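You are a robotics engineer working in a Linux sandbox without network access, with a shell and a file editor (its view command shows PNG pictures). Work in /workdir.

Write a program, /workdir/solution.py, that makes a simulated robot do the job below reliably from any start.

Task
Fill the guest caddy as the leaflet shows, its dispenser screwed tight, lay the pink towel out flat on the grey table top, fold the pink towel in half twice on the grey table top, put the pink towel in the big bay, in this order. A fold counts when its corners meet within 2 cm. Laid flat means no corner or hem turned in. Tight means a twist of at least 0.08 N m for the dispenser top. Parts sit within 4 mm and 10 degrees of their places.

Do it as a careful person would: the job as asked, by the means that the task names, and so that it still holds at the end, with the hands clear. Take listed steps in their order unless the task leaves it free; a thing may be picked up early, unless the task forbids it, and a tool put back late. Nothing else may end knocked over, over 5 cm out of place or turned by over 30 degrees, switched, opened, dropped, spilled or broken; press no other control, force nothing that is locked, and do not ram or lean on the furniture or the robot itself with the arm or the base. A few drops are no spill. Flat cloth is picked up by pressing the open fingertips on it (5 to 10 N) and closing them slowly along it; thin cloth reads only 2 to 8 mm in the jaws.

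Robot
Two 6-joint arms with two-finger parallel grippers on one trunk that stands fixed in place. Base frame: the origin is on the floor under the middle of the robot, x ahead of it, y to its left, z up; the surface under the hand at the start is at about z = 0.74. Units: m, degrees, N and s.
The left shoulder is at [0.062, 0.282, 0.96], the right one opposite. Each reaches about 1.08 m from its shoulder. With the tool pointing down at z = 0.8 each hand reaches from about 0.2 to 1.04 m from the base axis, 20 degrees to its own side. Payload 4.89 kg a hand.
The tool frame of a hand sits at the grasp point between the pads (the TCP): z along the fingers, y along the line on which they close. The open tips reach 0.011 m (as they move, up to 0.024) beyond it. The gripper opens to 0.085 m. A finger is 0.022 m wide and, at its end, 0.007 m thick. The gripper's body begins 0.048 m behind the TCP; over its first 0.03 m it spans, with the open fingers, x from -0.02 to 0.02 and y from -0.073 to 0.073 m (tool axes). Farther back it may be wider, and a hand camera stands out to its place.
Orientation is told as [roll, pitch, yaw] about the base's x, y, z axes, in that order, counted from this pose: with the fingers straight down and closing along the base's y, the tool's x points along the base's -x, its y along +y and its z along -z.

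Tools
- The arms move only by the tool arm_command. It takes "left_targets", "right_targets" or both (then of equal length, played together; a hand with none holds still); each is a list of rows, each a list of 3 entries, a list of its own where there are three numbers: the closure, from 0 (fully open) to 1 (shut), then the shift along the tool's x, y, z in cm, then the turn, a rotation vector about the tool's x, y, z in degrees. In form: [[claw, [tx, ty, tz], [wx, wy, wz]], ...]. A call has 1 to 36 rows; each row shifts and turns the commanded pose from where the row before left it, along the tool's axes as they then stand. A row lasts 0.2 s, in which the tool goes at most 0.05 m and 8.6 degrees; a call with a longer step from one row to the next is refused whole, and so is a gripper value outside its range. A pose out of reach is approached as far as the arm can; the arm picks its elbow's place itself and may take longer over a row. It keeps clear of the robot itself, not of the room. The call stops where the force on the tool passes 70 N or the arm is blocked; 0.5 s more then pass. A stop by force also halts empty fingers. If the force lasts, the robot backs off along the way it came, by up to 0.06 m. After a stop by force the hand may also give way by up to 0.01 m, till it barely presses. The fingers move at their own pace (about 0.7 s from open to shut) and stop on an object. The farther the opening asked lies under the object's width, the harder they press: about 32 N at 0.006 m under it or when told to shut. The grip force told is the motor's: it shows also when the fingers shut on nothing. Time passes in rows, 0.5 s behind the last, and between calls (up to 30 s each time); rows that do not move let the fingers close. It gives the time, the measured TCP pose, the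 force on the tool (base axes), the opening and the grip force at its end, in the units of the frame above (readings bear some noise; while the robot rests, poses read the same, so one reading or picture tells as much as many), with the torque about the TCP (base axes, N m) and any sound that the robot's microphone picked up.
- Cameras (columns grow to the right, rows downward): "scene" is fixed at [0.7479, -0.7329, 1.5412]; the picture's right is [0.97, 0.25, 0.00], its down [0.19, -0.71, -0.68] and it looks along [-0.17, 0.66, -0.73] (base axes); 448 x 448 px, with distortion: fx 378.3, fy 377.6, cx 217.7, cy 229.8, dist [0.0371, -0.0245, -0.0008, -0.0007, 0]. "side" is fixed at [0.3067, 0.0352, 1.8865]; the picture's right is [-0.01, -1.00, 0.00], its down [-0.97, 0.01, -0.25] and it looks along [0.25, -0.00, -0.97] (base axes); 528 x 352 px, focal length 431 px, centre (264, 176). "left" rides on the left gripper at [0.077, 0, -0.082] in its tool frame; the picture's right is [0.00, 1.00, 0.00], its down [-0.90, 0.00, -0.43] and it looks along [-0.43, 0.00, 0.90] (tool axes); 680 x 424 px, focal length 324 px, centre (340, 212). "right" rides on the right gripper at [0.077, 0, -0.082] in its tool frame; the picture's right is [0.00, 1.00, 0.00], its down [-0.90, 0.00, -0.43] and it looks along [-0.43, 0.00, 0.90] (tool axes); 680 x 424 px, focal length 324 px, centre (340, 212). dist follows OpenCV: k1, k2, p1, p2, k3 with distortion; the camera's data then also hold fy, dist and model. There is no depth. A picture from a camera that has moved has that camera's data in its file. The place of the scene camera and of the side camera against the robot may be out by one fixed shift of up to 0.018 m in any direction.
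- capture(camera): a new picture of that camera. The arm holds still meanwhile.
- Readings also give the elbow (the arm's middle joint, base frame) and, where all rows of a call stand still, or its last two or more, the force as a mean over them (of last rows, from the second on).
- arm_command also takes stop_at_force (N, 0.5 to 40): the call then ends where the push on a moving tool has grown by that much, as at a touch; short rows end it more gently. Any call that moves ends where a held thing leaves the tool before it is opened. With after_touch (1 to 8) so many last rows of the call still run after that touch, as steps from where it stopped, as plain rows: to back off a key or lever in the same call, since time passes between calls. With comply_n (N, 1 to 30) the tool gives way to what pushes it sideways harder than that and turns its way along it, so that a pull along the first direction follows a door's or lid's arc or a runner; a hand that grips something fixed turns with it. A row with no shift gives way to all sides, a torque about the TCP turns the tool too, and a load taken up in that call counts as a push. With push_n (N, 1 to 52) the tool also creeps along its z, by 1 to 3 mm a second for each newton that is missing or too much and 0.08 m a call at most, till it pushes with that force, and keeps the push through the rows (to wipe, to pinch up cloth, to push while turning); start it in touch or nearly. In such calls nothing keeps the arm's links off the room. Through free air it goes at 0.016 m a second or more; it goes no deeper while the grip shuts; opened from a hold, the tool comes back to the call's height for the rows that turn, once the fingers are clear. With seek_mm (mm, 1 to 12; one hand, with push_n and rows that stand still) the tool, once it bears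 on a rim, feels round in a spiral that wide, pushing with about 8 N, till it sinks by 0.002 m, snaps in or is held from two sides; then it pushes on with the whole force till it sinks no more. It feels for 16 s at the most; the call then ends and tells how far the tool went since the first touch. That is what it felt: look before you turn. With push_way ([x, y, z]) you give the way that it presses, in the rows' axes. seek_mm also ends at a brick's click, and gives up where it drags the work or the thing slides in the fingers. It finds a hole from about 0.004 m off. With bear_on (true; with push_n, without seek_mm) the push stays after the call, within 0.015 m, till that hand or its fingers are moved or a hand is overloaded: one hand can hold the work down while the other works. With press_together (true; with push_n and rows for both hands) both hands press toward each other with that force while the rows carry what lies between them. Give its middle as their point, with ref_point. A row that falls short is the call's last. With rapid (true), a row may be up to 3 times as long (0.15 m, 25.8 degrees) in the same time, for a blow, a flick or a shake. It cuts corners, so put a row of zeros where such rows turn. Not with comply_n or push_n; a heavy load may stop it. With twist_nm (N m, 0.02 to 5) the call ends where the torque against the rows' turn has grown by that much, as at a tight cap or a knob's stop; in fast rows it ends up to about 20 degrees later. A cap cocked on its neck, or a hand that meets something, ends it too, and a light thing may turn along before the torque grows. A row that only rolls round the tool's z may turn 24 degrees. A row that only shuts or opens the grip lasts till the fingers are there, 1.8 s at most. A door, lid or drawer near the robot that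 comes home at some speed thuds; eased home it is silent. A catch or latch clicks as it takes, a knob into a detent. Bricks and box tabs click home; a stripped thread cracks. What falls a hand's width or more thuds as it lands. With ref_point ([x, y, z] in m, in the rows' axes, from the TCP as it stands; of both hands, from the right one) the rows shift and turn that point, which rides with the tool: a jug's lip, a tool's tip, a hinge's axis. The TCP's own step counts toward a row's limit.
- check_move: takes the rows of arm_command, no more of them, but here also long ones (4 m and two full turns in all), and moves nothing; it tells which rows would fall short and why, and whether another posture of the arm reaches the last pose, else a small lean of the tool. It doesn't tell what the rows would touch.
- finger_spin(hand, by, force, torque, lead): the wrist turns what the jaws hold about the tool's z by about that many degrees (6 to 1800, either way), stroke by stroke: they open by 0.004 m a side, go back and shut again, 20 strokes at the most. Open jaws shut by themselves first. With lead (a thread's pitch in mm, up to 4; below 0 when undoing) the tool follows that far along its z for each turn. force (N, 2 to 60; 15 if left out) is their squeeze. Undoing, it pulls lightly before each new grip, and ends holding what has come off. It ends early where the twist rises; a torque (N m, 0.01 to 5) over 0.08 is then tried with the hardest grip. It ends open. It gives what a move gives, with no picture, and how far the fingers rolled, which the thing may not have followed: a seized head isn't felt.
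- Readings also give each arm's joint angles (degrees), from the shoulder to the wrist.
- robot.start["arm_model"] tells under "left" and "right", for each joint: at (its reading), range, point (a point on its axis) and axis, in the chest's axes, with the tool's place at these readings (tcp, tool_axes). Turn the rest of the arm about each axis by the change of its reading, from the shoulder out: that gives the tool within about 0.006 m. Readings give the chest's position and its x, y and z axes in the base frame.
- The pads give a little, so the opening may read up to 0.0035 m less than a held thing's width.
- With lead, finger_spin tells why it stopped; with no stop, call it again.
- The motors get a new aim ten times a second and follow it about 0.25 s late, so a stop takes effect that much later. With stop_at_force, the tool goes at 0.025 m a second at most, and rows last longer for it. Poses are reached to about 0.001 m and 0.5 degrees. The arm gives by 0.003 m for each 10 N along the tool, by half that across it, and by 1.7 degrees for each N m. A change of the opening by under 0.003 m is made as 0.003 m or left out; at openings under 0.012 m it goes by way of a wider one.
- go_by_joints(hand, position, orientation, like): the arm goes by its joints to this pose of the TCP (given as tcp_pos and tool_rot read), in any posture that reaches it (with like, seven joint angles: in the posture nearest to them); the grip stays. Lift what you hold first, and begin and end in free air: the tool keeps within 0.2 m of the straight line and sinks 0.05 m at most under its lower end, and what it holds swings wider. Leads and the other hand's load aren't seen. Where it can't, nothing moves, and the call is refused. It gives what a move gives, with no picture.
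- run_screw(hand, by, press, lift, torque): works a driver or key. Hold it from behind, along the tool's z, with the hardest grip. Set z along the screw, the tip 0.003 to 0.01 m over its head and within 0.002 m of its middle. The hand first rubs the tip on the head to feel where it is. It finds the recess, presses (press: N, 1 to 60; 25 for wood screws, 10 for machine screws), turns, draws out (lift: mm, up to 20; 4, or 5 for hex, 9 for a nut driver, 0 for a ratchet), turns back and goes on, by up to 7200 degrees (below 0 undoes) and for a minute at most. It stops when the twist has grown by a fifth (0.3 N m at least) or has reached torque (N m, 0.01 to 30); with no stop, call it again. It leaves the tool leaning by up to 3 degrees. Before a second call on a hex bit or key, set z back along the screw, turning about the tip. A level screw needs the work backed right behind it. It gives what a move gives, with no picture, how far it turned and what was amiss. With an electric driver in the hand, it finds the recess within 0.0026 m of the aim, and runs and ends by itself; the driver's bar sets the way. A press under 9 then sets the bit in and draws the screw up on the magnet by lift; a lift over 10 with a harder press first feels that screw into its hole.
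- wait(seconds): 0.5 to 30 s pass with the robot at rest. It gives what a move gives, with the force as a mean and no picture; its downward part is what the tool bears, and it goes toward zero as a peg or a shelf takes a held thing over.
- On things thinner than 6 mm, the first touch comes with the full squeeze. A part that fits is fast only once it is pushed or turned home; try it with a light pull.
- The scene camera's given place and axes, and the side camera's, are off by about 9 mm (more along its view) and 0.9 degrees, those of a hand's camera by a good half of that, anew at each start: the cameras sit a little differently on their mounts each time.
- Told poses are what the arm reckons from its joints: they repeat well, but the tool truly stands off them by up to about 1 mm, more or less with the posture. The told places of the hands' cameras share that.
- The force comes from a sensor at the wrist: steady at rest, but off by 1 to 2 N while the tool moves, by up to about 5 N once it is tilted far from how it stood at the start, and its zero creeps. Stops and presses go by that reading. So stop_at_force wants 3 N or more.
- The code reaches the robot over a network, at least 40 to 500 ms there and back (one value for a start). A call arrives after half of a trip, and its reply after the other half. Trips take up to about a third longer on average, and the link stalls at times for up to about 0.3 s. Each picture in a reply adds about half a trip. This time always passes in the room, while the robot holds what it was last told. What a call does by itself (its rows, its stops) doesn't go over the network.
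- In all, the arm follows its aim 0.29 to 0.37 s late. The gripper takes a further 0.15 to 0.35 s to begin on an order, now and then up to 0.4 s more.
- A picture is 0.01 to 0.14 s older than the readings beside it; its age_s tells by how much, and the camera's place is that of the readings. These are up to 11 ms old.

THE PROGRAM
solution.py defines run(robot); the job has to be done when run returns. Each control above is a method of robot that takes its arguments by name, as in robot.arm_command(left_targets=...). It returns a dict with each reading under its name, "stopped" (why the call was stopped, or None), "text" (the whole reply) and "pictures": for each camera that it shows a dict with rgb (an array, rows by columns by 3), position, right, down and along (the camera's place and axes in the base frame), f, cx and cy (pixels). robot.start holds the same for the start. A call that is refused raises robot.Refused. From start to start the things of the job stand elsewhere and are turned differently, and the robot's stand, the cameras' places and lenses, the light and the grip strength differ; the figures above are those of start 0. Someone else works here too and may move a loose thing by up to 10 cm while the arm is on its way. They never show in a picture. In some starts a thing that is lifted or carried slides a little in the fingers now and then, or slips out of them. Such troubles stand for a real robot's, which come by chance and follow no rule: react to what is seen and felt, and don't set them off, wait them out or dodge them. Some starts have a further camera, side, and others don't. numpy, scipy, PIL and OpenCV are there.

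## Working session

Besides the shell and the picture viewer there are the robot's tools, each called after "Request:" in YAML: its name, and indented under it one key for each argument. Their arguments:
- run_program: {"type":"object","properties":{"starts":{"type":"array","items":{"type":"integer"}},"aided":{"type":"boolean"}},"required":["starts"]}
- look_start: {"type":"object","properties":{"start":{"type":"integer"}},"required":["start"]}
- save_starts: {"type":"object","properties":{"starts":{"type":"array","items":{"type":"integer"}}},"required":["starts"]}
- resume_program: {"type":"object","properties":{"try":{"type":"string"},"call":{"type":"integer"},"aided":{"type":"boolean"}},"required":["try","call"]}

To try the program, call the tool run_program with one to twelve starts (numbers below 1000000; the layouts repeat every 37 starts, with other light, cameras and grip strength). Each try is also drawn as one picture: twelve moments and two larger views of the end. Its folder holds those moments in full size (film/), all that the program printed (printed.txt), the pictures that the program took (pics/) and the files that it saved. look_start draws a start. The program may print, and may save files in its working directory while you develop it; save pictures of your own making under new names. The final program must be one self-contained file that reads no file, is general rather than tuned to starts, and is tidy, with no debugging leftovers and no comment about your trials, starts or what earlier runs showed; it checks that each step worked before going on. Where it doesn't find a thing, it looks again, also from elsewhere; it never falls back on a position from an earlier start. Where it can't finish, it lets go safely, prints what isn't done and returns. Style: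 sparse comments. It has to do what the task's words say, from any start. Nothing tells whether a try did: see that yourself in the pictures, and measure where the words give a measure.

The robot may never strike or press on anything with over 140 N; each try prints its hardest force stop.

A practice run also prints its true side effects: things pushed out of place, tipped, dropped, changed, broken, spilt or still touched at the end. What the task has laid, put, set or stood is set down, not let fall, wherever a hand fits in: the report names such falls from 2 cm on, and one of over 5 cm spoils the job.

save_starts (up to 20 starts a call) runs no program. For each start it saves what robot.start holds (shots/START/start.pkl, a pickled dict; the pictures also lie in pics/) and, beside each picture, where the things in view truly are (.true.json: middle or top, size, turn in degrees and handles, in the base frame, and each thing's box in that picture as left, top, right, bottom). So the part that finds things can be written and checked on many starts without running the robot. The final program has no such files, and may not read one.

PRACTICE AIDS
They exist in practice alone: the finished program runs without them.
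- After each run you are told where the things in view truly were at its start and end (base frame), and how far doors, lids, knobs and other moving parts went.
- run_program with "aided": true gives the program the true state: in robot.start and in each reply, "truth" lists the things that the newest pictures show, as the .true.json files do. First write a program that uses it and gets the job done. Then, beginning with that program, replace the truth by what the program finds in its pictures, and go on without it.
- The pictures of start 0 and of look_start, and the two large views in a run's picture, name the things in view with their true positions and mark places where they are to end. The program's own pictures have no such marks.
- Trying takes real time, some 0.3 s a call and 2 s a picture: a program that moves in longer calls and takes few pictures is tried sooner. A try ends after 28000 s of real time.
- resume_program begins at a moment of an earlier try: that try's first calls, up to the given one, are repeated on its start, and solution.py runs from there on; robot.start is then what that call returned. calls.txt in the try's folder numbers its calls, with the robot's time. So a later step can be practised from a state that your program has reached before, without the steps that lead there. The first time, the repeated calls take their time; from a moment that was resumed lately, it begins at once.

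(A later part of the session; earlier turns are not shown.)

```bash
cd /workdir && cat src/d_models.py src/d_search.py src/e_room.py
```

```text
# Models stand on z = 0 with their long side along x. The pump's z = 0 is its collar's lower edge, x its spout.
WELL_Y, FLOOR = 0.0967, 0.006
WELL_X = {'bottle': 0.0944, 'jar': 0.0141, 'holder': -0.0769}
BAY_Y = -0.0442


def block(hx, hy, low, high, r=0.0, bevel=0.0, y=0.0):
    levels = [(low, bevel), (low + 0.3 * bevel, 0.3 * bevel), (low + bevel, 0),
              (high - bevel, 0), (high - 0.3 * bevel, 0.3 * bevel), (high, bevel)]
    return [frame(hx - d, hy - d, z, r and max(r - d, 0.0005), y=y) for z, d in (levels if bevel else levels[::5])]


def rod(radius, low, high, x=0.0, y=0.0, n=28):
    return [ring(radius, z, x, y, n) for z in (low, high)]


CADDY = Shape('wood', [block(0.13, 0.0958, 0, 0.0293, y=-0.0442), block(0.13, 0.046, 0, 0.0153, y=0.094)],
              [(frame(0.1235, 0.0893, 0.0293, y=-0.0442), 0),
               (frame(0.0265, 0.0265, 0.0153, x=WELL_X['bottle'], y=WELL_Y), 0),
               (ring(0.0285, 0.0153, WELL_X['jar'], WELL_Y), 0),
               (frame(0.0435, 0.0295, 0.0153, x=WELL_X['holder'], y=WELL_Y), 0)], 0.008)
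WALLS = Shape('wood', [block(0.13, 0.046, 0, 0.0153, y=0.094), block(0.13, 0.14, 0, FLOOR)]
              + [block(0.13, 0.0035, 0, 0.0293, y=y) for y in (-0.1365, 0.0481)]
              + [[p + (x, 0, 0) for p in block(0.0035, 0.0958, 0, 0.0293, y=-0.0442)] for x in (-0.1265, 0.1265)])
EASEL = Shape('metal', [[np.array([(x, y, z) for y in (-0.21, 0.21) for x, z in ((0, 0), (0.153, 0.265), (0.2, 0))])]])
BOARD = Shape('board', [block(0.16, 0.085, 0, 0.0085)], spacing=0.006)
POST = Shape('board', [rod(0.011, 0, 0.085, 0.1, 0.045, 12)])
SPOUT = [p @ rot([0, 90, 0]).T + [0, 0, 0.0377] for p in rod(0.0031, 0.005, 0.032, n=10)]
SHAPES = {
    'bottle': Shape('green', [block(0.025, 0.025, 0, 0.0797, 0.005, 0.005), rod(0.0119, 0.078, 0.091)],
                    [(ring(0.0119, 0.091), -1), (ring(0.0085, 0.091), 1)], trust=0.7),
    'pump': Shape('metal', [rod(0.0159, 0, 0.0167, n=20), rod(0.0041, 0.016, 0.032, n=10), rod(0.0096, 0.0315, 0.0428, n=16),
                            SPOUT, rod(0.0028, -0.0607, 0.001, n=10)], spacing=0.0025),
    'jar': Shape('green', [rod(0.027, 0, 0.06)], [(ring(0.027, 0.06), -1), (ring(0.0234, 0.06), 1)], trust=0.7),
    'lid': Shape('wood', [rod(0.0269, 0.0074, 0.0134), rod(0.0073, 0.0124, 0.029, n=16), rod(0.022, 0, 0.008)],
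                 [(ring(0.025, 0.0134), 0), (ring(0.0058, 0.029), 0)]),
    'holder': Shape('green', [block(0.0418, 0.0278, 0, 0.022, 0.0074)], [(frame(0.0388, 0.0248, 0.022, 0.0045), 1)]),
    'soap': Shape('yellow', [block(0.0353, 0.0214, 0, 0.03, 0.006, 0.005)]),
}
# The ways a part may lie: its turn from upright, and the yaw after which it looks the same.
RESTS = {
    'bottle': [((0, 0, 0), 90), ((0, 90, 0), 360)],
    'pump': [((103, 0, 0), 360), ((-103, 0, 0), 360)],
    'jar': [((0, 0, 0), 1), ((0, 90, 0), 360)],
    'lid': [((0, 0, 0), 1)],
    'holder': [((0, 0, 0), 180)],
    'soap': [((0, 0, 0), 180), ((90, 0, 0), 180)],
}

MIDDLE = {'bottle': 0.045, 'pump': 0.012, 'jar': 0.03, 'lid': 0.012, 'holder': 0.011, 'soap': 0.015}


def lattice(low, high, step):
    xs, ys = (np.arange(a, b + 1e-9, step) for a, b in zip(low, high))
    return np.dstack(np.meshgrid(xs, ys, indexing='ij'))


def colour_map(views, colour, cells, z):
    """The mean share of a colour that the views show at these places on the level z."""
    points = np.dstack([cells, np.full(cells.shape[:2], z)])
    total, weight = 0, 0.3
    for v in views:
        uv = v.project(points)
        w = sample(v.clear, uv) * ((v.eye[2] - z) / np.linalg.norm(points - v.eye, axis=2)) ** 4
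        total, weight = total + w * sample(v.colour(colour), uv), weight + w
    return np.float32(total / weight)


def peaks(heat, cells, apart, least, most):
    heat, found = heat.copy(), []
    while len(found) < most and heat.max() > least:
        found.append(cells[np.unravel_index(heat.argmax(), heat.shape)])
        heat[np.linalg.norm(cells - found[-1], axis=2) < apart] = 0
    return found


def best_views(views, p, n):
    """The views that show the place p and its surroundings best."""
    around = p + np.vstack([ring(0.04, n=8), ring(0.015, 0.03, n=4)])
    rated = [(v.sees(around).mean() ** 2 * unit(v.eye - p)[2] / norm(v.eye - p), k) for k, v in enumerate(views)]
    return [views[k] for rate, k in sorted(rated, reverse=True)[:n] if rate > 0.3]


def slide(shape, pose, views, shifts):
    """How well the model's edges and colour fit the pictures at each of these shifts."""
    total, count = np.zeros(len(shifts)), 30
    middle = pose(shape.middle)
    for v in views:
        _, uv, normals, kinds = shape.edges(v, pose)
        moves = v.project(middle + shifts) - v.project(middle)
        width, height = v.size
        base = np.rint(moves) @ [1, width]

        def look(image, places, layer=0):
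            index = (np.rint(places) @ [1, width] + layer * width * height)[None] + base[:, None]
            return image.take(index.astype(int), mode='clip').sum(axis=1)

        facing = np.rint(np.arctan2(normals[:, 1], normals[:, 0]) * 8 / np.pi) % 8
        uv_out, out = uv[kinds == 2], 3 * normals[kinds == 2]
        colour = v.colour(shape.colour)
        total += look(v.ridges(), uv, facing) + 0.5 * (look(colour, uv_out - out) - look(colour, uv_out + out))
        count += len(uv)
    return total / count


def guesses(name, spot, views, span=0.027):
    """Likely poses of a part near a spot, with their scores."""
    shape, found = SHAPES[name], []
    shifts = lattice((-span, -span), (span, span), 0.003).reshape(-1, 2) @ np.eye(2, 3)
    for turn, period in RESTS[name]:
        best = (0, None)
        for yaw in range(0, period, 10):
            R = rz(yaw) @ rot(turn)
            z = TABLE + 0.004 - (shape.points @ R[2]).min()
            pose = Pose(at(spot - R[:2, 2] * MIDDLE[name], z), R)
            scores = slide(shape, pose, views, shifts)
            if scores.max() > best[0]:
                best = (scores.max(), Pose(pose.p + shifts[scores.argmax()], R))
        if best[1]:
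            found.append(best)
    return found


def find_slab(views, shape, low, high):
    """The rough pose of the caddy or the board, from its colour."""
    cells = lattice(low, high, 0.005)
    share = colour_map(views, shape.colour, cells, TABLE + 0.7 * shape.high[2])
    best = (0.3, None)
    for yaw in range(-24, 25, 3):
        beyond = (np.abs(lattice((-0.22, -0.22), (0.22, 0.22), 0.005) @ rz(yaw)[:2, :2]) - shape.high[:2]).max(axis=2)
        inside, outside = (beyond < 0) & (beyond > -0.05), (beyond > 0) & (beyond < 0.025)
        heat = cv2.filter2D(share, -1, inside / inside.sum() - outside / outside.sum(), borderType=cv2.BORDER_CONSTANT)
        if heat.max() > best[0]:
            best = (heat.max(), Pose(at(cells[np.unravel_index(heat.argmax(), heat.shape)], TABLE), rz(yaw)))
    return best[1]


def find_leaflet(views, low, high):
    """The middle of the leaflet's foot, from the bright margin along its foot and sides."""
    feet = lattice(low, high, 0.006).reshape(-1, 2) @ np.eye(2, 3) + TABLE * UP
    slope = vec(0.5, 0, 0.866)
    edge = [(vec(0, y, 0), slope * 0.005, vec(-0.006, 0, 0)) for y in np.linspace(-0.19, 0.19, 12)]
    edge += [(slope * d + (0, s * 0.21, 0), vec(0, -s * 0.005, 0), vec(0, s * 0.007, 0))
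             for s in (-1, 1) for d in (0.02, 0.05, 0.08, 0.11)]
    pairs = np.array([(p + inward, p + outward) for p, inward, outward in edge])
    best = (0.25, None)
    for yaw in np.arange(-21, 22, 3):
        total, count = 0, 8
        for v in views:
            uv = v.project(feet[:, None, None] + pairs @ rz(yaw).T)
            light, seen = sample(v.light, uv), sample(v.clear, uv).min(axis=2)
            pale = sample(v.saturation, uv[:, :, 0]) < 0.15
            total = total + (seen * pale * ramp(light[..., 0] - light[..., 1], 0.02, 0.15)).sum(axis=1)
            count = count + 0.5 * seen.sum(axis=1) + 3
        scores = total / count
        if scores.max() > best[0]:
            best = (scores.max(), Pose(feet[scores.argmax()] - 0.005 * heading(yaw), rz(yaw)))
    return best[1]


def fit_leaning(pose, views, others):
    """Fit the lying pump, which leans in many ways, from several first poses."""
    shape, across = SHAPES['pump'], unit(np.cross(UP, pose.R[:, 2]))
    starts = [Pose(pose.p, rot(across * a) @ pose.R @ rz(b)) for a, b in ((0, 0), (-14, 0), (16, 0), (0, 20), (0, -20))]
    fits = [fit(shape, q, views, (7, 5, 4, 3, 2), (0.008, 0.008, 0.004, 8, 8, 10), others) for q in starts]
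    return max(fits, key=lambda q: support(shape, q, views, others))


def fit_resting(name, pose, views, level, others):
    """Fit a part on the assumption that it rests on a level surface."""
    shape = SHAPES[name]
    for reaches in ((8, 6, 4), (3, 2)):
        if name == 'pump':
            R = rot(unit(np.cross(UP, pose.R[:, 2])) * (102.7 - pose.tilt)) @ pose.R
            low = (shape.pieces[0] @ R[2]).min()
            axes, loose = np.c_[unit(at(R[:, 2], 0)), unit(np.cross(UP, R[:, 2])), UP], (0.005, 0.005, 0.0005, 2, 0.7, 6)
            R = max((R @ rz(a) for a in range(-24, 25, 8)), key=lambda Q: support(shape, Pose(pose.p, Q), views[-1:]))
        else:
            k = np.abs(pose.R[2]).argmax()
            axis = pose.R[:, k] * np.sign(pose.R[2, k])
            R = rot(unit(np.cross(axis, UP)) * angle(axis, UP)) @ pose.R
            low = (shape.points @ R[2]).min()
            axes, loose = np.eye(3), (0.005, 0.005, 0.0005, 0.3, 0.3, 6)
        p = pose(0, 0, MIDDLE[name]) - R[:, 2] * MIDDLE[name]
        pose = fit(shape, Pose(at(p, level - low), R), views, reaches, loose, others, axes)
    return pose


def fit_held(name, pose, view):
    """Fit a part in the jaws, where it may have slid or swung."""
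    shape, hand = SHAPES[name], view.hand
    pads, across = hand(0, 0, 0.012), hand.R[:, 1]
    starts = [pose] + [pose + d * unit(across * across[2] - UP) for d in (0.007, 0.014)]
    starts += [Pose(pads, rot(across * a)) @ (pose + -pads) for a in (12, -12)]
    fits = [fit(shape, q, [view], (10, 6, 4, 2), (0.003, 0.0005, 0.002, 0.7, 4, 0.7), axes=hand.R) for q in starts]
    return max(fits, key=lambda q: support(shape, q, [view]) + 0.07 * (q is fits[0]))


@functools.lru_cache(64)
def gripper_cloud(gap):
    """Points on the outside of a gripper with its camera and wrist, in tool axes."""
    tip, y = tip_reach(gap), gap / 2
    heights = vec(0, 6, 13, 21, 29, 37, 44, 51, 60) / 1000
    outer = y + np.interp(heights, [0, 0.018, 0.037, 0.048], [0.0075, 0.011, 0.02, 0.033])
    points = [(x * (1 + 6 * h), s * b, tip - h) for h, o in zip(heights, outer) for b in (y, (y + o) / 2, o)
              for x in (-0.011, 0, 0.011) for s in (-1, 1)]
    points += [(x, b, -0.048) for x in (-0.02, 0, 0.02) for b in np.linspace(-y - 0.03, y + 0.03, 9)]
    points += [(x, b, z) for x in (-0.02, 0.02) for b in (-0.07, 0.07) for z in (-0.062, -0.08)]
    points += [(x, b, z) for x in (0.055, 0.08, 0.105) for b in (-0.025, 0, 0.025) for z in (-0.068, -0.105)]
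    return np.vstack([points] + [ring(r, z, n=14) for r, z in ((0.04, -0.078), (0.045, -0.12), (0.05, -0.17), (0.06, -0.24))])


def throat(gap):
    """Points where the links of the fingers come inward, in tool axes."""
    return np.array([(x, s * (gap / 2 - 0.004), tip_reach(gap) - h) for x in (-0.011, 0, 0.011) for s in (-1, 1) for h in (0.041, 0.05)])


class Room:
    """What is known to stand on the table."""

    def __init__(self):
        self.caddy = self.board = self.leaflet = None
        self.parts = {}
        self.cells = lattice((0.1, -1.0), (1.1, 0.6), 0.005)
        self.cloth = np.zeros(self.cells.shape[:2], np.float32)

    def map_cloth(self, views):
        self.cloth[:] = 0
        for colour, top in (('pink', 0.04), ('blue', 0.11)):
            mask = np.uint8(colour_map(views, colour, self.cells, TABLE + 0.012) > 0.45)
            inside = cv2.distanceTransform(mask, cv2.DIST_L2, 3) * 0.005
            self.cloth = np.maximum(self.cloth, np.minimum(top, inside * (0.4 + 8 * top)))

    def solids(self, skip=None):
        fixed = [(WALLS, self.caddy), (BOARD, self.board), (POST, self.board), (EASEL, self.leaflet)]
        return [s for s in fixed if s[1]] + [(SHAPES[n], p) for n, p in self.parts.items() if n != skip]

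    def near(self, name, p):
        """The things close to p that may hide the part there."""
        return [(s, q) for s, q in self.solids(name) if s not in (EASEL, BOARD) and s.distance(q.inverse()(p[None])) < 0.029]

    def clearance(self, points, skip=None):
        """The least distance of the points from anything; cloth counts as soft."""
        heap = sample(self.cloth, ((points[:, :2] - self.cells[0, 0]) / 0.005)[:, ::-1])
        soft = np.where(heap > 0.003, 0.006 + 0.25 * (points[:, 2] - TABLE - heap), 1)
        soft = np.maximum(soft, points[:, 2] - TABLE - heap)
        return min([points[:, 2].min() - TABLE, soft.min()]
                   + [shape.distance(pose.inverse()(points)) for shape, pose in self.solids(skip)])

    def goal(self, name):
        """Where a part belongs."""
        if name in WELL_X:
            return self.caddy @ Pose([WELL_X[name], WELL_Y, FLOOR])
        under, height = SEATS[name]
        return Pose(at(self.parts[under].p, TABLE + FLOOR + height), rz(self.parts[under].yaw) if name == 'soap' else np.eye(3))

    def in_bay(self, name):
        p = self.caddy.inverse()(self.parts[name](0, 0, MIDDLE[name]))
        return abs(p[0]) < 0.125 and abs(p[1] - BAY_Y) < 0.09


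SEATS = {'pump': ('bottle', 0.085), 'lid': ('jar', 0.0526), 'soap': ('holder', 0.0045)}
SAME_AFTER = {'bottle': 90, 'pump': 45, 'jar': 30, 'lid': 30, 'holder': 180, 'soap': 180}
# Where the jaws may close: middle, bearings of the closing line, width, how far the tips may pass the middle, cost.
ROUND, SQUARE, ACROSS, ALONG = range(0, 360, 15), range(0, 360, 90), (90, 270), (0, 180)
GRIPS = {
    'bottle': [((0, 0, 0.058), SQUARE, 0.05, (0.016, 0.008), 0), ((0, 0, 0.042), SQUARE, 0.05, (0.013,), 0.1),
               ((0, 0, 0.0865), ROUND, 0.0238, (0.004,), 2)],
    'pump': [((0, 0, 0.0083), ROUND, 0.0318, (0.009, 0.005), 0), ((0, 0, 0.037), ROUND, 0.0192, (0.005,), 2.5)],
    'jar': [((0, 0, 0.04), ROUND, 0.054, (0.012, 0), 0)],
    'lid': [((0, 0, 0.021), ROUND, 0.0146, (0.0045,), 0)],
    'holder': [((x, 0, 0.016), ACROSS, 0.0556, (0.009, 0.0035), 40 * abs(x)) for x in (0, -0.012, 0.012, -0.024, 0.024)]
              + [((0, y, 0.016), ACROSS, 0.003, (0.007,), 3) for y in (-0.0263, 0.0263)],
    'soap': [((x, 0, 0.02), ACROSS, 0.0428, (0.011, 0.004, -0.002), 40 * abs(x)) for x in (0, -0.01, 0.01, -0.02, 0.02)]
            + [((0, 0, 0.02), ALONG, 0.0706, (0.011,), 2)],
}


class Grasp:
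    """A hold on a part (the tool in the part's axes), and where the part is to go in it."""

    def __init__(self, hold, width, cost):
        self.hold, self.width, self.cost = hold, width, cost
        self.opening = self.goal = None


def grasps(hand, name, pose):
    back = pose.inverse()
    for middle, bearings, width, depths, cost in GRIPS[name]:
        for y in (pose.R @ heading(b) for b in bearings):
            if abs(y[2]) > 0.55:
                continue
            for lean in (0, -12, 12, -25, 25, -38, 38, -48, 48):
                z = rot(y * lean) @ unit(y * y[2] - UP)
                R = np.c_[np.cross(y, z), y, z]
                turned = abs(wrap(yaw_of(R) - hand.swing(pose.p) / 2))
                for k, depth in enumerate(depths):
                    hold = back @ Pose(pose(middle) + z * (depth - tip_reach(width)), R)
                    yield Grasp(hold, width, cost + 0.5 * k + 0.025 * angle(z, -UP) + 2 * abs(y[2]) + (turned / 130) ** 2)


def tightness(clearance, enough):
    return 3 * max(0, 1 - clearance / enough) ** 2 + 20 * (clearance < 0.0005)


def plan_grasp(room, hand, other, name, goals, avoid=()):
    """The best hold that takes the part from where it is to one of the goals (pose, cost)."""
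    pose, shape = room.parts[name], SHAPES[name]
    best, least = None, 30
    for g in sorted(grasps(hand, name, pose), key=lambda g: g.cost):
        if g.cost + min(extra for _, extra in goals) >= least:
            break
        start = pose @ g.hold
        options = []
        for goal, extra in goals:
            end = goal @ g.hold
            lean = angle(end.R[:, 2], -UP)
            if lean < 60:
                options.append((extra + 0.015 * lean + abs(wrap(yaw_of(end.R) - yaw_of(start.R))) / 300
                                + (wrap(yaw_of(end.R) - hand.swing(end.p) / 2) / 130) ** 2, goal))
        options.sort(key=lambda o: o[0])
        cost = g.cost + sum(3 for a in avoid if angle(a.hold.R[:, 1], g.hold.R[:, 1]) % 160 < 20)
        if not options or cost + options[0][0] >= least:
            continue
        fits = []
        for spare in (0.016, 0.009):
            opening = min(max(g.width + spare, 0.02), 0.085)
            cloud = gripper_cloud(opening)
            own = shape.distance(g.hold(cloud))
            around = min(room.clearance(start(cloud), name), room.clearance(start(gripper_cloud(g.width)), name))
            fits.append((tightness(around, 0.007) + tightness(own, 0.003) + 60 * (0.016 - spare), opening))
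        extra, g.opening = min(fits)
        cost += extra + tightness(shape.distance(g.hold(throat(g.width))) + 0.002, 0.003)
        if cost + options[0][0] >= least or not (hand.reaches(start) and hand.reaches(start + 0.1 * UP)):
            continue
        for extra, goal in options:
            end = goal @ g.hold
            if cost + extra >= least:
                break
            extra += tightness(min(room.clearance(end(gripper_cloud(g.width + w)), name) for w in (0, 0.008)), 0.003)
            apart = norm((end(0, 0, -0.24) - other)[:2]) > 0.24
            if cost + extra < least and apart and hand.reaches(end) and hand.reaches(end + 0.08 * UP):
                best, least, g.goal = g, cost + extra, goal
    if best:
        best.cost = least
    return best
```

```bash
cd /workdir && cat src/h_towel.py
```

```text
AWAY, LEFT = vec(1, 0, 0), vec(0, 1, 0)
HANG, ZONE = 0.235, 0.47
HEM, ASIDE, BITE = 0.008, 0.018, 0.044


class Bite:
    """A pinch near a tip of the cloth, which lies this way from it.

    At an edge the outer finger starts at the offset and closes inward; with no offset both close on the tip itself.
    The tool may lean about the closing line, tilt so that the outer finger scoops under a thick edge,
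    and recline as it lays the cloth down, so that the layers do not shear.
    """

    def __init__(self, tip, way, inward, offset, yaw, opening, layers=1, lean=0, tilt=0, recline=0):
        self.tip, self.inward, self.offset, self.yaw, self.lean, self.tilt = tip, inward, offset, yaw, lean, tilt
        self.twist, self.opening, self.layers, self.recline = yaw - bearing(way), opening, layers, recline

    @property
    def travel(self):
        """The tool's way while it closes."""
        return rot(np.cross(UP, self.inward) * self.tilt) @ self.inward * self.opening / 2 * (self.offset is not None)

    def pose(self, hand):
        height = 0.0035 * self.layers + 0.006 + abs(self.lean) / 6000 - self.travel[2] / 2
        tips = at(self.tip if self.offset is None else self.tip + self.offset + self.travel, TABLE + height)
        R = rot(np.cross(self.inward, UP) * self.tilt) @ rot(self.inward * self.lean) @ tool(self.yaw)
        R = hand.eased(tips + 0.02 * UP, R, self.inward)
        return Pose(tips - R[:, 2] * tip_reach(self.opening), R)

    def carried(self, hand, tips, way, most=0):
        """The tool's pose when the cloth leaves the jaws this way, reclined by so much at the most."""
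        R = rot(np.cross(way, UP) * min(self.recline, most)) @ rot(way * self.lean) @ tool(bearing(way) + self.twist)
        R = hand.eased(tips - R[:, 2] * tip_reach(0), R)
        return Pose(tips + abs(self.lean) / 6000 * UP - R[:, 2] * tip_reach(0), R)


class Handling(Job):
    """Looking at, pinching and carrying cloth."""

    def tips(self, hand):
        return hand.pose(0, 0, tip_reach(hand.gap))

    def holds(self, hand):
        return hand.claw > 0.99 and hand.gap > 0.001

    def way(self, hand):
        """The way that the cloth leaves the jaws."""
        return heading(yaw_of(hand.R) - hand.bite.twist)

    def carry(self, *stations, step=0.04):
        """Take hands through stations, each {hand: (finger tips, way that the cloth leaves the jaws)}."""
        paths, last = {h: [] for h in stations[0]}, {h: h.pose for h in stations[0]}
        for station in stations:
            goals = {h: h.bite.carried(h, *place) for h, place in station.items()}
            shares = (0.5, 1) if max(norm(rotvec(last[h].R.T @ q.R)) for h, q in goals.items()) > 40 else (1,)
            for h, q in goals.items():
                paths[h] += [(s.p, s.R) for s in h.sweep(last[h], q, shares)]
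            last = goals
        stop = self.body.play(paths, step=step)
        if 'held thing' in (stop or '') and min(h.gap for h in paths) > 0.002:
            log('carry on', stop[:80])  #D
            nearest = np.argmin(sum(np.linalg.norm([p for p, _ in path] - h.p, axis=1) for h, path in paths.items()))
            stop = self.body.play({h: path[nearest:] for h, path in paths.items()}, step=step)
        for h in paths: show(self.body, 'carry', h, last[h].p)  #D
        if stop or min(h.gap for h in paths) < 0.001:
            raise Failed(f'the towel was lost or caught ({stop})')

    def raised(self, hands, *heights):
        """Stations straight above the hands."""
        return [{h: (self.tips(h) + z * UP, self.way(h)) for h in hands} for z in heights]

    def hover(self, goals):
        """Take hands to poses through the free air over the table; an idle hand makes way."""
        for h in self.hands:
            if h not in goals and not self.holds(h) and norm(h.p - self.rest(h).p) > 0.02:
                goals[h] = (self.rest(h), 0.0)
        paths = {}
        for h, (goal, claw) in goals.items():
            level = max(min(h.p[2], goal.p[2]), TABLE + (0.14 if norm((goal.p - h.p)[:2]) > 0.06 else 0))
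            crossing = max(h.p[1], goal.p[1]) > self.room.caddy.p[1] - 0.02
            paths[h] = [(at(q.p, max(q.p[2], level, TABLE + 0.23 * (crossing and q.p[1] > self.room.caddy.p[1] - 0.17))), q.R, claw)
                        for q in h.sweep(h.pose, goal, (0, 0.33, 0.67, 1))] + [(goal.p, goal.R)]
        stop = self.body.play(paths) if paths else None
        if stop == FELL_SHORT:
            stop = [self.body.play({h: paths[h][1:]}) for h in sorted(paths, key=lambda h: h.p[0]) * 2][-1]
        if stop:
            raise Failed(f'the arm stopped on its way ({stop})')

    def outline(self, hand, target, distance, z=CLOTH, yaw=0, pitches=(16, 6, -4, 26, -14, -24)):
        """Look down on the towel; the target appears just above the fingers."""
        poses = [aimed(at(target, TABLE) + 0.21 * distance * heading(yaw), tool(yaw, pitch), distance) for pitch in pitches]
        self.hover({hand: (next((q for q in poses if hand.reaches(q)), poses[2]), 0.0)})
        outline = Outline(self.look(hand), z)
        towel_log(outline)  #D
        return outline

    def can_pinch(self, hand, bite):
        try:
            pose = bite.pose(hand)
        except Failed:
            return False
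        cloud = pose(gripper_cloud(bite.opening))
        return (self.room.clearance(cloud[cloud[:, 2] > TABLE + 0.02]) > 0.002
                and (not self.holds(self.other(hand)) or self.body.apart({hand: pose + 0.06 * UP}) > 0.02))

    def handiest(self, hand, tip, way, later, choices, opening, layers=1):
        """Of the choices (way to close, offset), the best pinch for cloth that is to lie another way later; or None."""
        bites = [Bite(tip, way, inward, offset, bearing(inward) + side, opening, layers) for inward, offset in choices for side in (90, -90)]
        bites.sort(key=lambda b: wrap(b.yaw - hand.swing(tip)) ** 2 + 2 * wrap(bearing(later) + b.twist + 15 * hand.sign) ** 2)
        return next((b for b in bites if self.can_pinch(hand, b)), None)

    def bite(self, hand, corner, later, partner=None):
        """A pinch at a corner. Cloth buckles best along a hem; if possible, that toward a partner corner."""
        hems = [rz(turn) @ corner.inward for turn in (45, -45)]
        choices = [(a, HEM * a + ASIDE * b) for a, b in (hems, hems[::-1])]
        first = [] if partner is None else [max(choices, key=lambda c: c[0] @ (partner - corner.tip))]
        return (self.handiest(hand, corner.tip, corner.inward, later, first, BITE)
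                or self.handiest(hand, corner.tip, corner.inward, later, choices, BITE))

    def close(self, bites, press):
        """Shut the pressed fingers slowly; cloth that buckles away from a pad may interrupt that."""
        for _ in range(5):
            shares = np.r_[np.linspace(0, 1, math.ceil(max(h.gap for h in bites) / 0.0052) + 1)[1:], 1, 1]
            stop = self.body.play({h: [(h.p + t * b.travel * h.gap / b.opening, None, claw_for((1 - t) * h.gap)) for t in shares]
                                   for h, b in bites.items()}, push_n=press)
            if stop: log('close', stop[:60], [h.gap for h in bites])  #D
            if 'held thing' not in (stop or ''):
                break
        return stop

    def pinch(self, bites):
        """Press the open finger tips on the cloth and close them along it; returns the hands that missed."""
        starts = {h: b.pose(h) for h, b in bites.items()}
        press = 7 if max(b.layers for b in bites.values()) == 1 else 10
        self.hover({h: (q + 0.03 * UP, claw_for(bites[h].opening)) for h, q in starts.items()})
        stop = self.body.play({h: [(q.p + 0.008 * UP,), (q.p,)] for h, q in starts.items()}, step=0.012)
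        stop = stop or self.body.play({h: [(None,)] * 6 for h in bites}, push_n=press)
        stop = stop or self.close(bites, press)
        for h, b in bites.items():
            h.bite = b
            show(self.body, 'pinch %.0f c%d' % (b.opening * 1000, which(b.tip)), h, starts[h].p); log('  at', h.side[0], self.tips(h) * 1000)  #D
        missed = [h for h, b in bites.items() if stop or not 0.0007 + 0.0015 * b.layers < h.gap < 0.01 + 0.005 * b.layers]
        if missed:
            self.release(missed)
        return missed

    def take(self, bites):
        """Pinch up the cloth; a hand that misses looks again and bites wider."""
        if not all(bites.values()):
            raise Failed('the cloth is out of reach')
        for _ in range(3):
            bites = {h: bites[h] for h in self.pinch(bites)}
            if not bites:
                return
            for h, b in bites.items():
                b.opening = min(b.opening + 0.009, 0.08)
                if b.offset is not None and b.layers == 1:
                    corners = self.outline(h, b.tip + 0.02 * AWAY, 0.28).corners
                    b.tip = min([c.tip for c in corners if norm(c.tip - b.tip) < 0.04] or [b.tip], key=lambda p: norm(p - b.tip))
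                    b.offset = b.offset + 0.003 * b.inward
        raise Failed('the cloth could not be pinched')

    def release(self, hands, cramped=False):
        """Open by the outer finger, so that the pinched ridge falls flat, and lift off."""
        paths = {}
        for h in hands:
            wider = 0.022 if cramped else h.bite.opening - h.gap
            out = unit(at(h.R[:, 1], 0)) * np.sign(wrap(h.bite.yaw - bearing(h.bite.inward))) * wider / 2
            away = [t * out + z * UP for t, z in (((1, 0.02), (1, 0.06)) if cramped else ((1.3, 0.02), (1.4, 0.06))
                                                  if h.bite.offset is not None else ((1.5, 0.004), (1.9, 0.012), (1.9, 0.06)))]
            if h.bite.recline and abs(h.R[2, 1]) > 0.28:
                wider, out = 0.018, h.R[:, 1] * np.sign(h.R[2, 1]) * 0.009
                away = [out - 0.028 * unit(at(h.R[:, 2], 0)) + z * UP for z in (0.006, 0.02, 0.06)]
            paths[h] = [(h.p + t * out, None, claw_for(h.gap + t * wider)) for t in (0.25, 0.5, 0.75, 1, 1, 1)]
            paths[h] += [(h.p + away[min(k, len(away) - 1)],) for k in range(3)]
        self.body.play(paths, step=0.021)

    def drop(self, in_place=False):
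        """Set down what is still held of the towel, drawn out so that a corner shows, or in place if it lies there already."""
        held, c = [h for h in self.hands if self.holds(h)], self.centre
        if held and in_place and max(self.tips(h)[2] for h in held) < TABLE + 0.035:
            self.release(held)
            held = []
        if len(held) == 2:
            self.release([self.right])
        self.hover({})
        if held:
            hand, way = held[0], -held[0].sign * LEFT
            self.carry(*self.raised([hand], 0.03), *[{hand: (c + d * way + z * UP, way)} for d, z in
                                                     ((0.1, 0.36), (0.17, 0.36), (0.14, 0.28), (0.02, 0.15), (-0.13, 0.025))])
            self.release([hand])

    def nudge(self, hand, face, way, shift):
        """Slide a thing along by pushing on its face with the flanks of both fingers."""
        p = face - 0.011 * way + (0.003 + tip_reach(0.085)) * UP
        R = hand.eased(p, tool(bearing(way) % 180), AWAY)
        self.hover({hand: (Pose(p - 0.008 * way + 0.04 * UP, R), 0.0)})
        self.body.go(hand, (p - 0.008 * way,), step=0.014)
        self.body.go(hand, (p + shift * way,), step=0.005, stop_at_force=25)
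        show(self.body, 'nudge', hand)  #D
        moved = (hand.p - p) @ way * way
        self.body.go(hand, (hand.p - 0.006 * way,), (hand.p - 0.006 * way + 0.06 * UP,))
        return moved

    def free_band(self):
        """The levels y between which the table is free of the board and the caddy."""
        return self.room.board(0, 0.085, 0)[1], self.room.caddy(vec(-1, 1)[:, None] * (0.13, 0, 0) - (0, 0.14, 0))[:, 1].min()

    def ease_caddy(self):
        """Where the towel would be cramped, slide the empty caddy aside a little; returns whether it did."""
        room, (low, high) = self.room, self.free_band()
        shift = min(ZONE - 0.03 - high + low, 0.035)
        if shift > 0.008:
            room.caddy += self.nudge(self.left, room.caddy(0, 0.0446, FLOOR + 0.005), room.caddy.R[:, 1], shift)
        return shift > 0.008

    def make_room(self):
        """Slide the board aside a little and mark out where the towel is to lie."""
        room, (low, high) = self.room, self.free_band()
        shift = min(ZONE - high + low, 0.04)
        if shift > 0.008:
            room.board = Pose(room.board.p + self.nudge(self.right, room.board(0, 0.085, 0), -room.caddy.R[:, 1], shift), room.caddy.R)
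        low, high = self.free_band()
        self.near, self.far = room.caddy.p[0] - 0.18, room.caddy.p[0] + 0.15
        if room.leaflet:
            foot = room.leaflet(np.linspace(-0.21, 0.21, 15)[:, None] * LEFT)
            self.far = min(foot[foot[:, 1] < high + 0.02, 0], default=self.far)
        x = min(self.far - SHORT / 2 - 0.045, max(0.49, (self.near + self.far) / 2))
        self.centre = vec(x, min(max((low + high) / 2, high - ZONE / 2), high - LONG / 2 - 0.016), TABLE)
        log('zone', self.near, self.far, low, high, self.centre, shift)  #D


class Spreading(Handling):
    """Laying the towel out flat."""

    def stretch(self):
        """Draw the hands apart till the cloth between them is taut; returns its length."""
        n = min(34, int((0.49 - norm(self.tips(self.left) - self.tips(self.right))) / 0.007))
        rows = {h.side + '_targets': [[1.0, (h.R.T @ LEFT * h.sign * d).tolist(), [0, 0, 0]] for d in [0.35] * max(n, 1) + [-0.4]] for h in self.hands}
        self.body.call('arm_command', **rows, stop_at_force=3.5, after_touch=1)
        if min(h.gap for h in self.hands) < 0.001:
            raise Failed('the towel slipped')
        return norm(self.tips(self.left) - self.tips(self.right))

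    def lift(self, x, z, ways):
        """Raise the two held corners side by side and pull the cloth between them taut."""
        apart = np.clip(norm(self.tips(self.left) - self.tips(self.right)), 0.26, 0.39)
        self.carry({h: (self.tips(h) + 0.05 * UP - h.sign * 0.005 * LEFT, self.way(h)) for h in self.hands},
                   {h: (vec(x, self.centre[1] + h.sign * apart / 2, z), way) for h, way in zip(self.hands, ways)})
        return self.stretch()

    def drape(self, start, end, hang, ways, low):
        """Lay the hanging cloth down so that it trails from the level x = start to the hands at x = end."""
        s = np.sign(end - start)
        path = [(start, hang + 0.02), (start + s * 0.035, hang - 0.015), (end - s * 0.4 * hang, 0.45 * hang + low),
                (end - s * 0.035, 0.02 + low), (end - s * 0.01, low + 0.002), (end, low)]
        aside = min(0, self.free_band()[1] - 0.03 - self.tips(self.left)[1])
        self.carry(*[{h: (vec(x, self.tips(h)[1] + aside, TABLE + z), way) for h, way in zip(self.hands, ways)} for x, z in path], step=0.025)

    def lay_edge(self, s):
        """With the corners of a long edge in the hands, lift the towel and lay it out; s = 1 lays away from the robot."""
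        ways = [unit(vec(-s, -h.sign, 0)) for h in self.hands]
        start = np.clip(self.centre[0] - s * (SHORT / 2 + 0.07), max(self.near - 0.03, 0.27), self.far)
        length = self.lift(start, TABLE + HANG + 0.05, ways)
        log('edge length', length, [round(wrap(h.bite.twist + bearing(w), 180)) for h, w in zip(self.hands, ways)])  #D
        peek(self)  #D
        self.drape(start, self.centre[0] + s * (SHORT / 2 - 0.035), HANG, ways, 0.008)
        self.release(self.hands)

    def let_corner_go(self, hand):
        way = -hand.sign * LEFT
        self.carry({hand: (at(self.tips(hand), TABLE + 0.012) + 0.035 * way, way)})
        self.release([hand])

    def first_corner(self, heap):
        """Pinch a corner that stands out from the heap, with whichever hand suits; returns that hand."""
        options = [(heap.awkwardness(c, heading(55 * h.sign)) + 1.5 * (h is self.right) + sum(0.7 for p in self.bitten if norm(p - c.tip) < 0.03), h, c)
                   for h in self.hands for c in heap.corners + [heap.tip(heading(a)) for a in range(0, 360, 60)]]
        for _, hand, corner in sorted(options, key=lambda o: o[0]):
            bite = self.bite(hand, corner, -hand.sign * LEFT)
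            if bite:
                self.bitten.append(corner.tip)
                self.take({hand: bite})
                return hand
        raise Failed('no corner is within reach')

    def trail(self, hand):
        """Hang the towel from the held corner and drag it till a clean corner trails behind; returns that."""
        way, c = -hand.sign * LEFT, self.centre
        for turn in (0, 45, -45):
            self.hover({})
            self.carry(*self.raised([hand], 0.03, 0.1), {hand: (c + 0.15 * way + 0.51 * UP, rz(turn) @ way)})
            if turn:
                beat = (hand.R.T @ (7.5 * UP - 6 * way))
                self.body.call('arm_command', **{hand.side + '_targets': [[1.0, (beat * s).tolist(), [0, 0, 0]] for s in (1, -1, 0) * 3 + (0,)]}, rapid=True)
            self.carry(*[{hand: (c + way * d + z * UP, rz(turn) @ way)} for d, z in ((0.13, 0.46), (0.07, 0.41), (-0.1, 0.34), (-0.27, 0.27))])
            outline = self.outline(self.other(hand), c + 0.06 * way, 0.36)
            last = outline.tip(way)
            log('last', norm(last.tip - self.tips(hand)))  #D
            if norm(last.tip - self.tips(hand)) < 0.335:
                raise Failed('what is held is no corner')
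            corners = [q for q in outline.corners if (last.tip - q.tip) @ way < 0.09 and (q.tip - self.tips(hand)) @ way > 0.19]
            corner = min(corners + [last], key=lambda q: q.fault + (last.tip - q.tip) @ way / 0.2 + angle(q.inward, -way) / 200)
            log('trailing', corner.tip, corner.fault, norm(corner.tip - self.tips(hand)))  #D
            if corner.fault < 1.15:
                break
        return corner

    def open_out(self, heap):
        """From any corner: get hold of a long edge, if need be by way of a diagonal, and lay that out."""
        hand, c, ways = self.first_corner(heap), self.centre, (-LEFT, LEFT)
        other, corner = self.other(hand), self.trail(hand)
        self.take({other: self.bite(other, corner, hand.sign * LEFT)})
        s = np.sign(np.cross(self.tips(hand) - corner.tip, corner.inward)[2]) * hand.sign
        length = self.lift(c[0], TABLE + 0.28, ways)
        log('diagonal', length, s)  #D
        peek(self)  #D
        if length < 0.398:
            return self.lay_edge(s)
        start = min(self.far - 0.035, c[0] + 0.15)
        self.drape(start, start - 0.25, 0.21, ways, 0.045)
        self.take_flap(vec(start - 0.11, c[1], 0))

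    def take_flap(self, flaps):
        """Of the towel doubled along its diagonal, take the upper flap by its long edge and lay it out."""
        hand = self.left
        self.let_corner_go(hand)
        outline = self.outline(hand, flaps + 0.07 * LEFT - 0.03 * AWAY, 0.38)
        if outline.right_flap_on_top():
            log('right flap')  #D
            corner = self.outline(hand, flaps + (-0.09, 0.16, 0), 0.3).tip(heading(115))
            self.take({hand: self.bite(hand, corner, unit(vec(-1, -1, 0)), corner.tip + heading(-70))})
            hand = self.right
            self.let_corner_go(hand)
            outline = self.outline(hand, flaps - 0.05 * LEFT, 0.33)
        held = self.tips(self.other(hand))
        tips = [c for c in outline.corners if c.inward[0] < -0.6 and c.fault < 3] or [outline.tip(heading(18 * hand.sign))]
        corner = min(tips, key=lambda c: abs(norm(c.tip - held) - 0.36))
        self.take({hand: self.bite(hand, corner, unit(vec(-1, -hand.sign, 0)), held)})
        self.lay_edge(1)

    def take_long_edge(self, outline, last):
        """Pinch two corners that bound a long edge, rather not that held last; returns which way to lay it, or 0."""
        pairs, slack = [], 1.8 if outline.share > 0.75 else 1
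        for a in outline.corners:
            for b in outline.corners:
                along = a.tip - b.tip
                off = abs(angle(a.inward, -along) - 45) + abs(angle(b.inward, along) - 45)
                if (along[1] > 0.25 and abs(norm(along) - LONG) < 0.023 * slack and max(a.fault, b.fault) < 1.4 * slack and off < 28 * slack
                        and np.cross(along, a.inward)[2] * np.cross(along, b.inward)[2] > 0):
                    pairs.append((a.fault + b.fault + off / 20 + abs(norm(along) - LONG) / 0.01 + 1.5 * last * -a.inward[0], a, b))
        for _, a, b in sorted(pairs, key=lambda p: p[0]):
            s = np.sign(np.cross(a.tip - b.tip, a.inward)[2])
            bites = {h: self.bite(h, c, vec(-s, -h.sign, 0), d.tip) for h, c, d in zip(self.hands, (a, b), (b, a))}
            if all(bites.values()):
                self.take(bites)
                return s
        return 0

    def spread(self):
        """Work on the towel till it lies flat; returns its outline, or None."""
        self.bitten, s = [], 0
        while self.rounds < 30:
            self.rounds += 1
            try:
                outline = self.outline(self.right, self.centre, 0.52)
                if outline.is_flat():
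                    return outline
                if NOW[0] > V.get('limit', 1e9): break  #D
                s = outline.share > 0.55 and self.take_long_edge(outline, s)
                self.lay_edge(s) if s else self.open_out(outline)
            except Failed as trouble:
                print(f'towel: {trouble}')
                log('FAILED', trouble)  #D
                self.drop()
        return None
```

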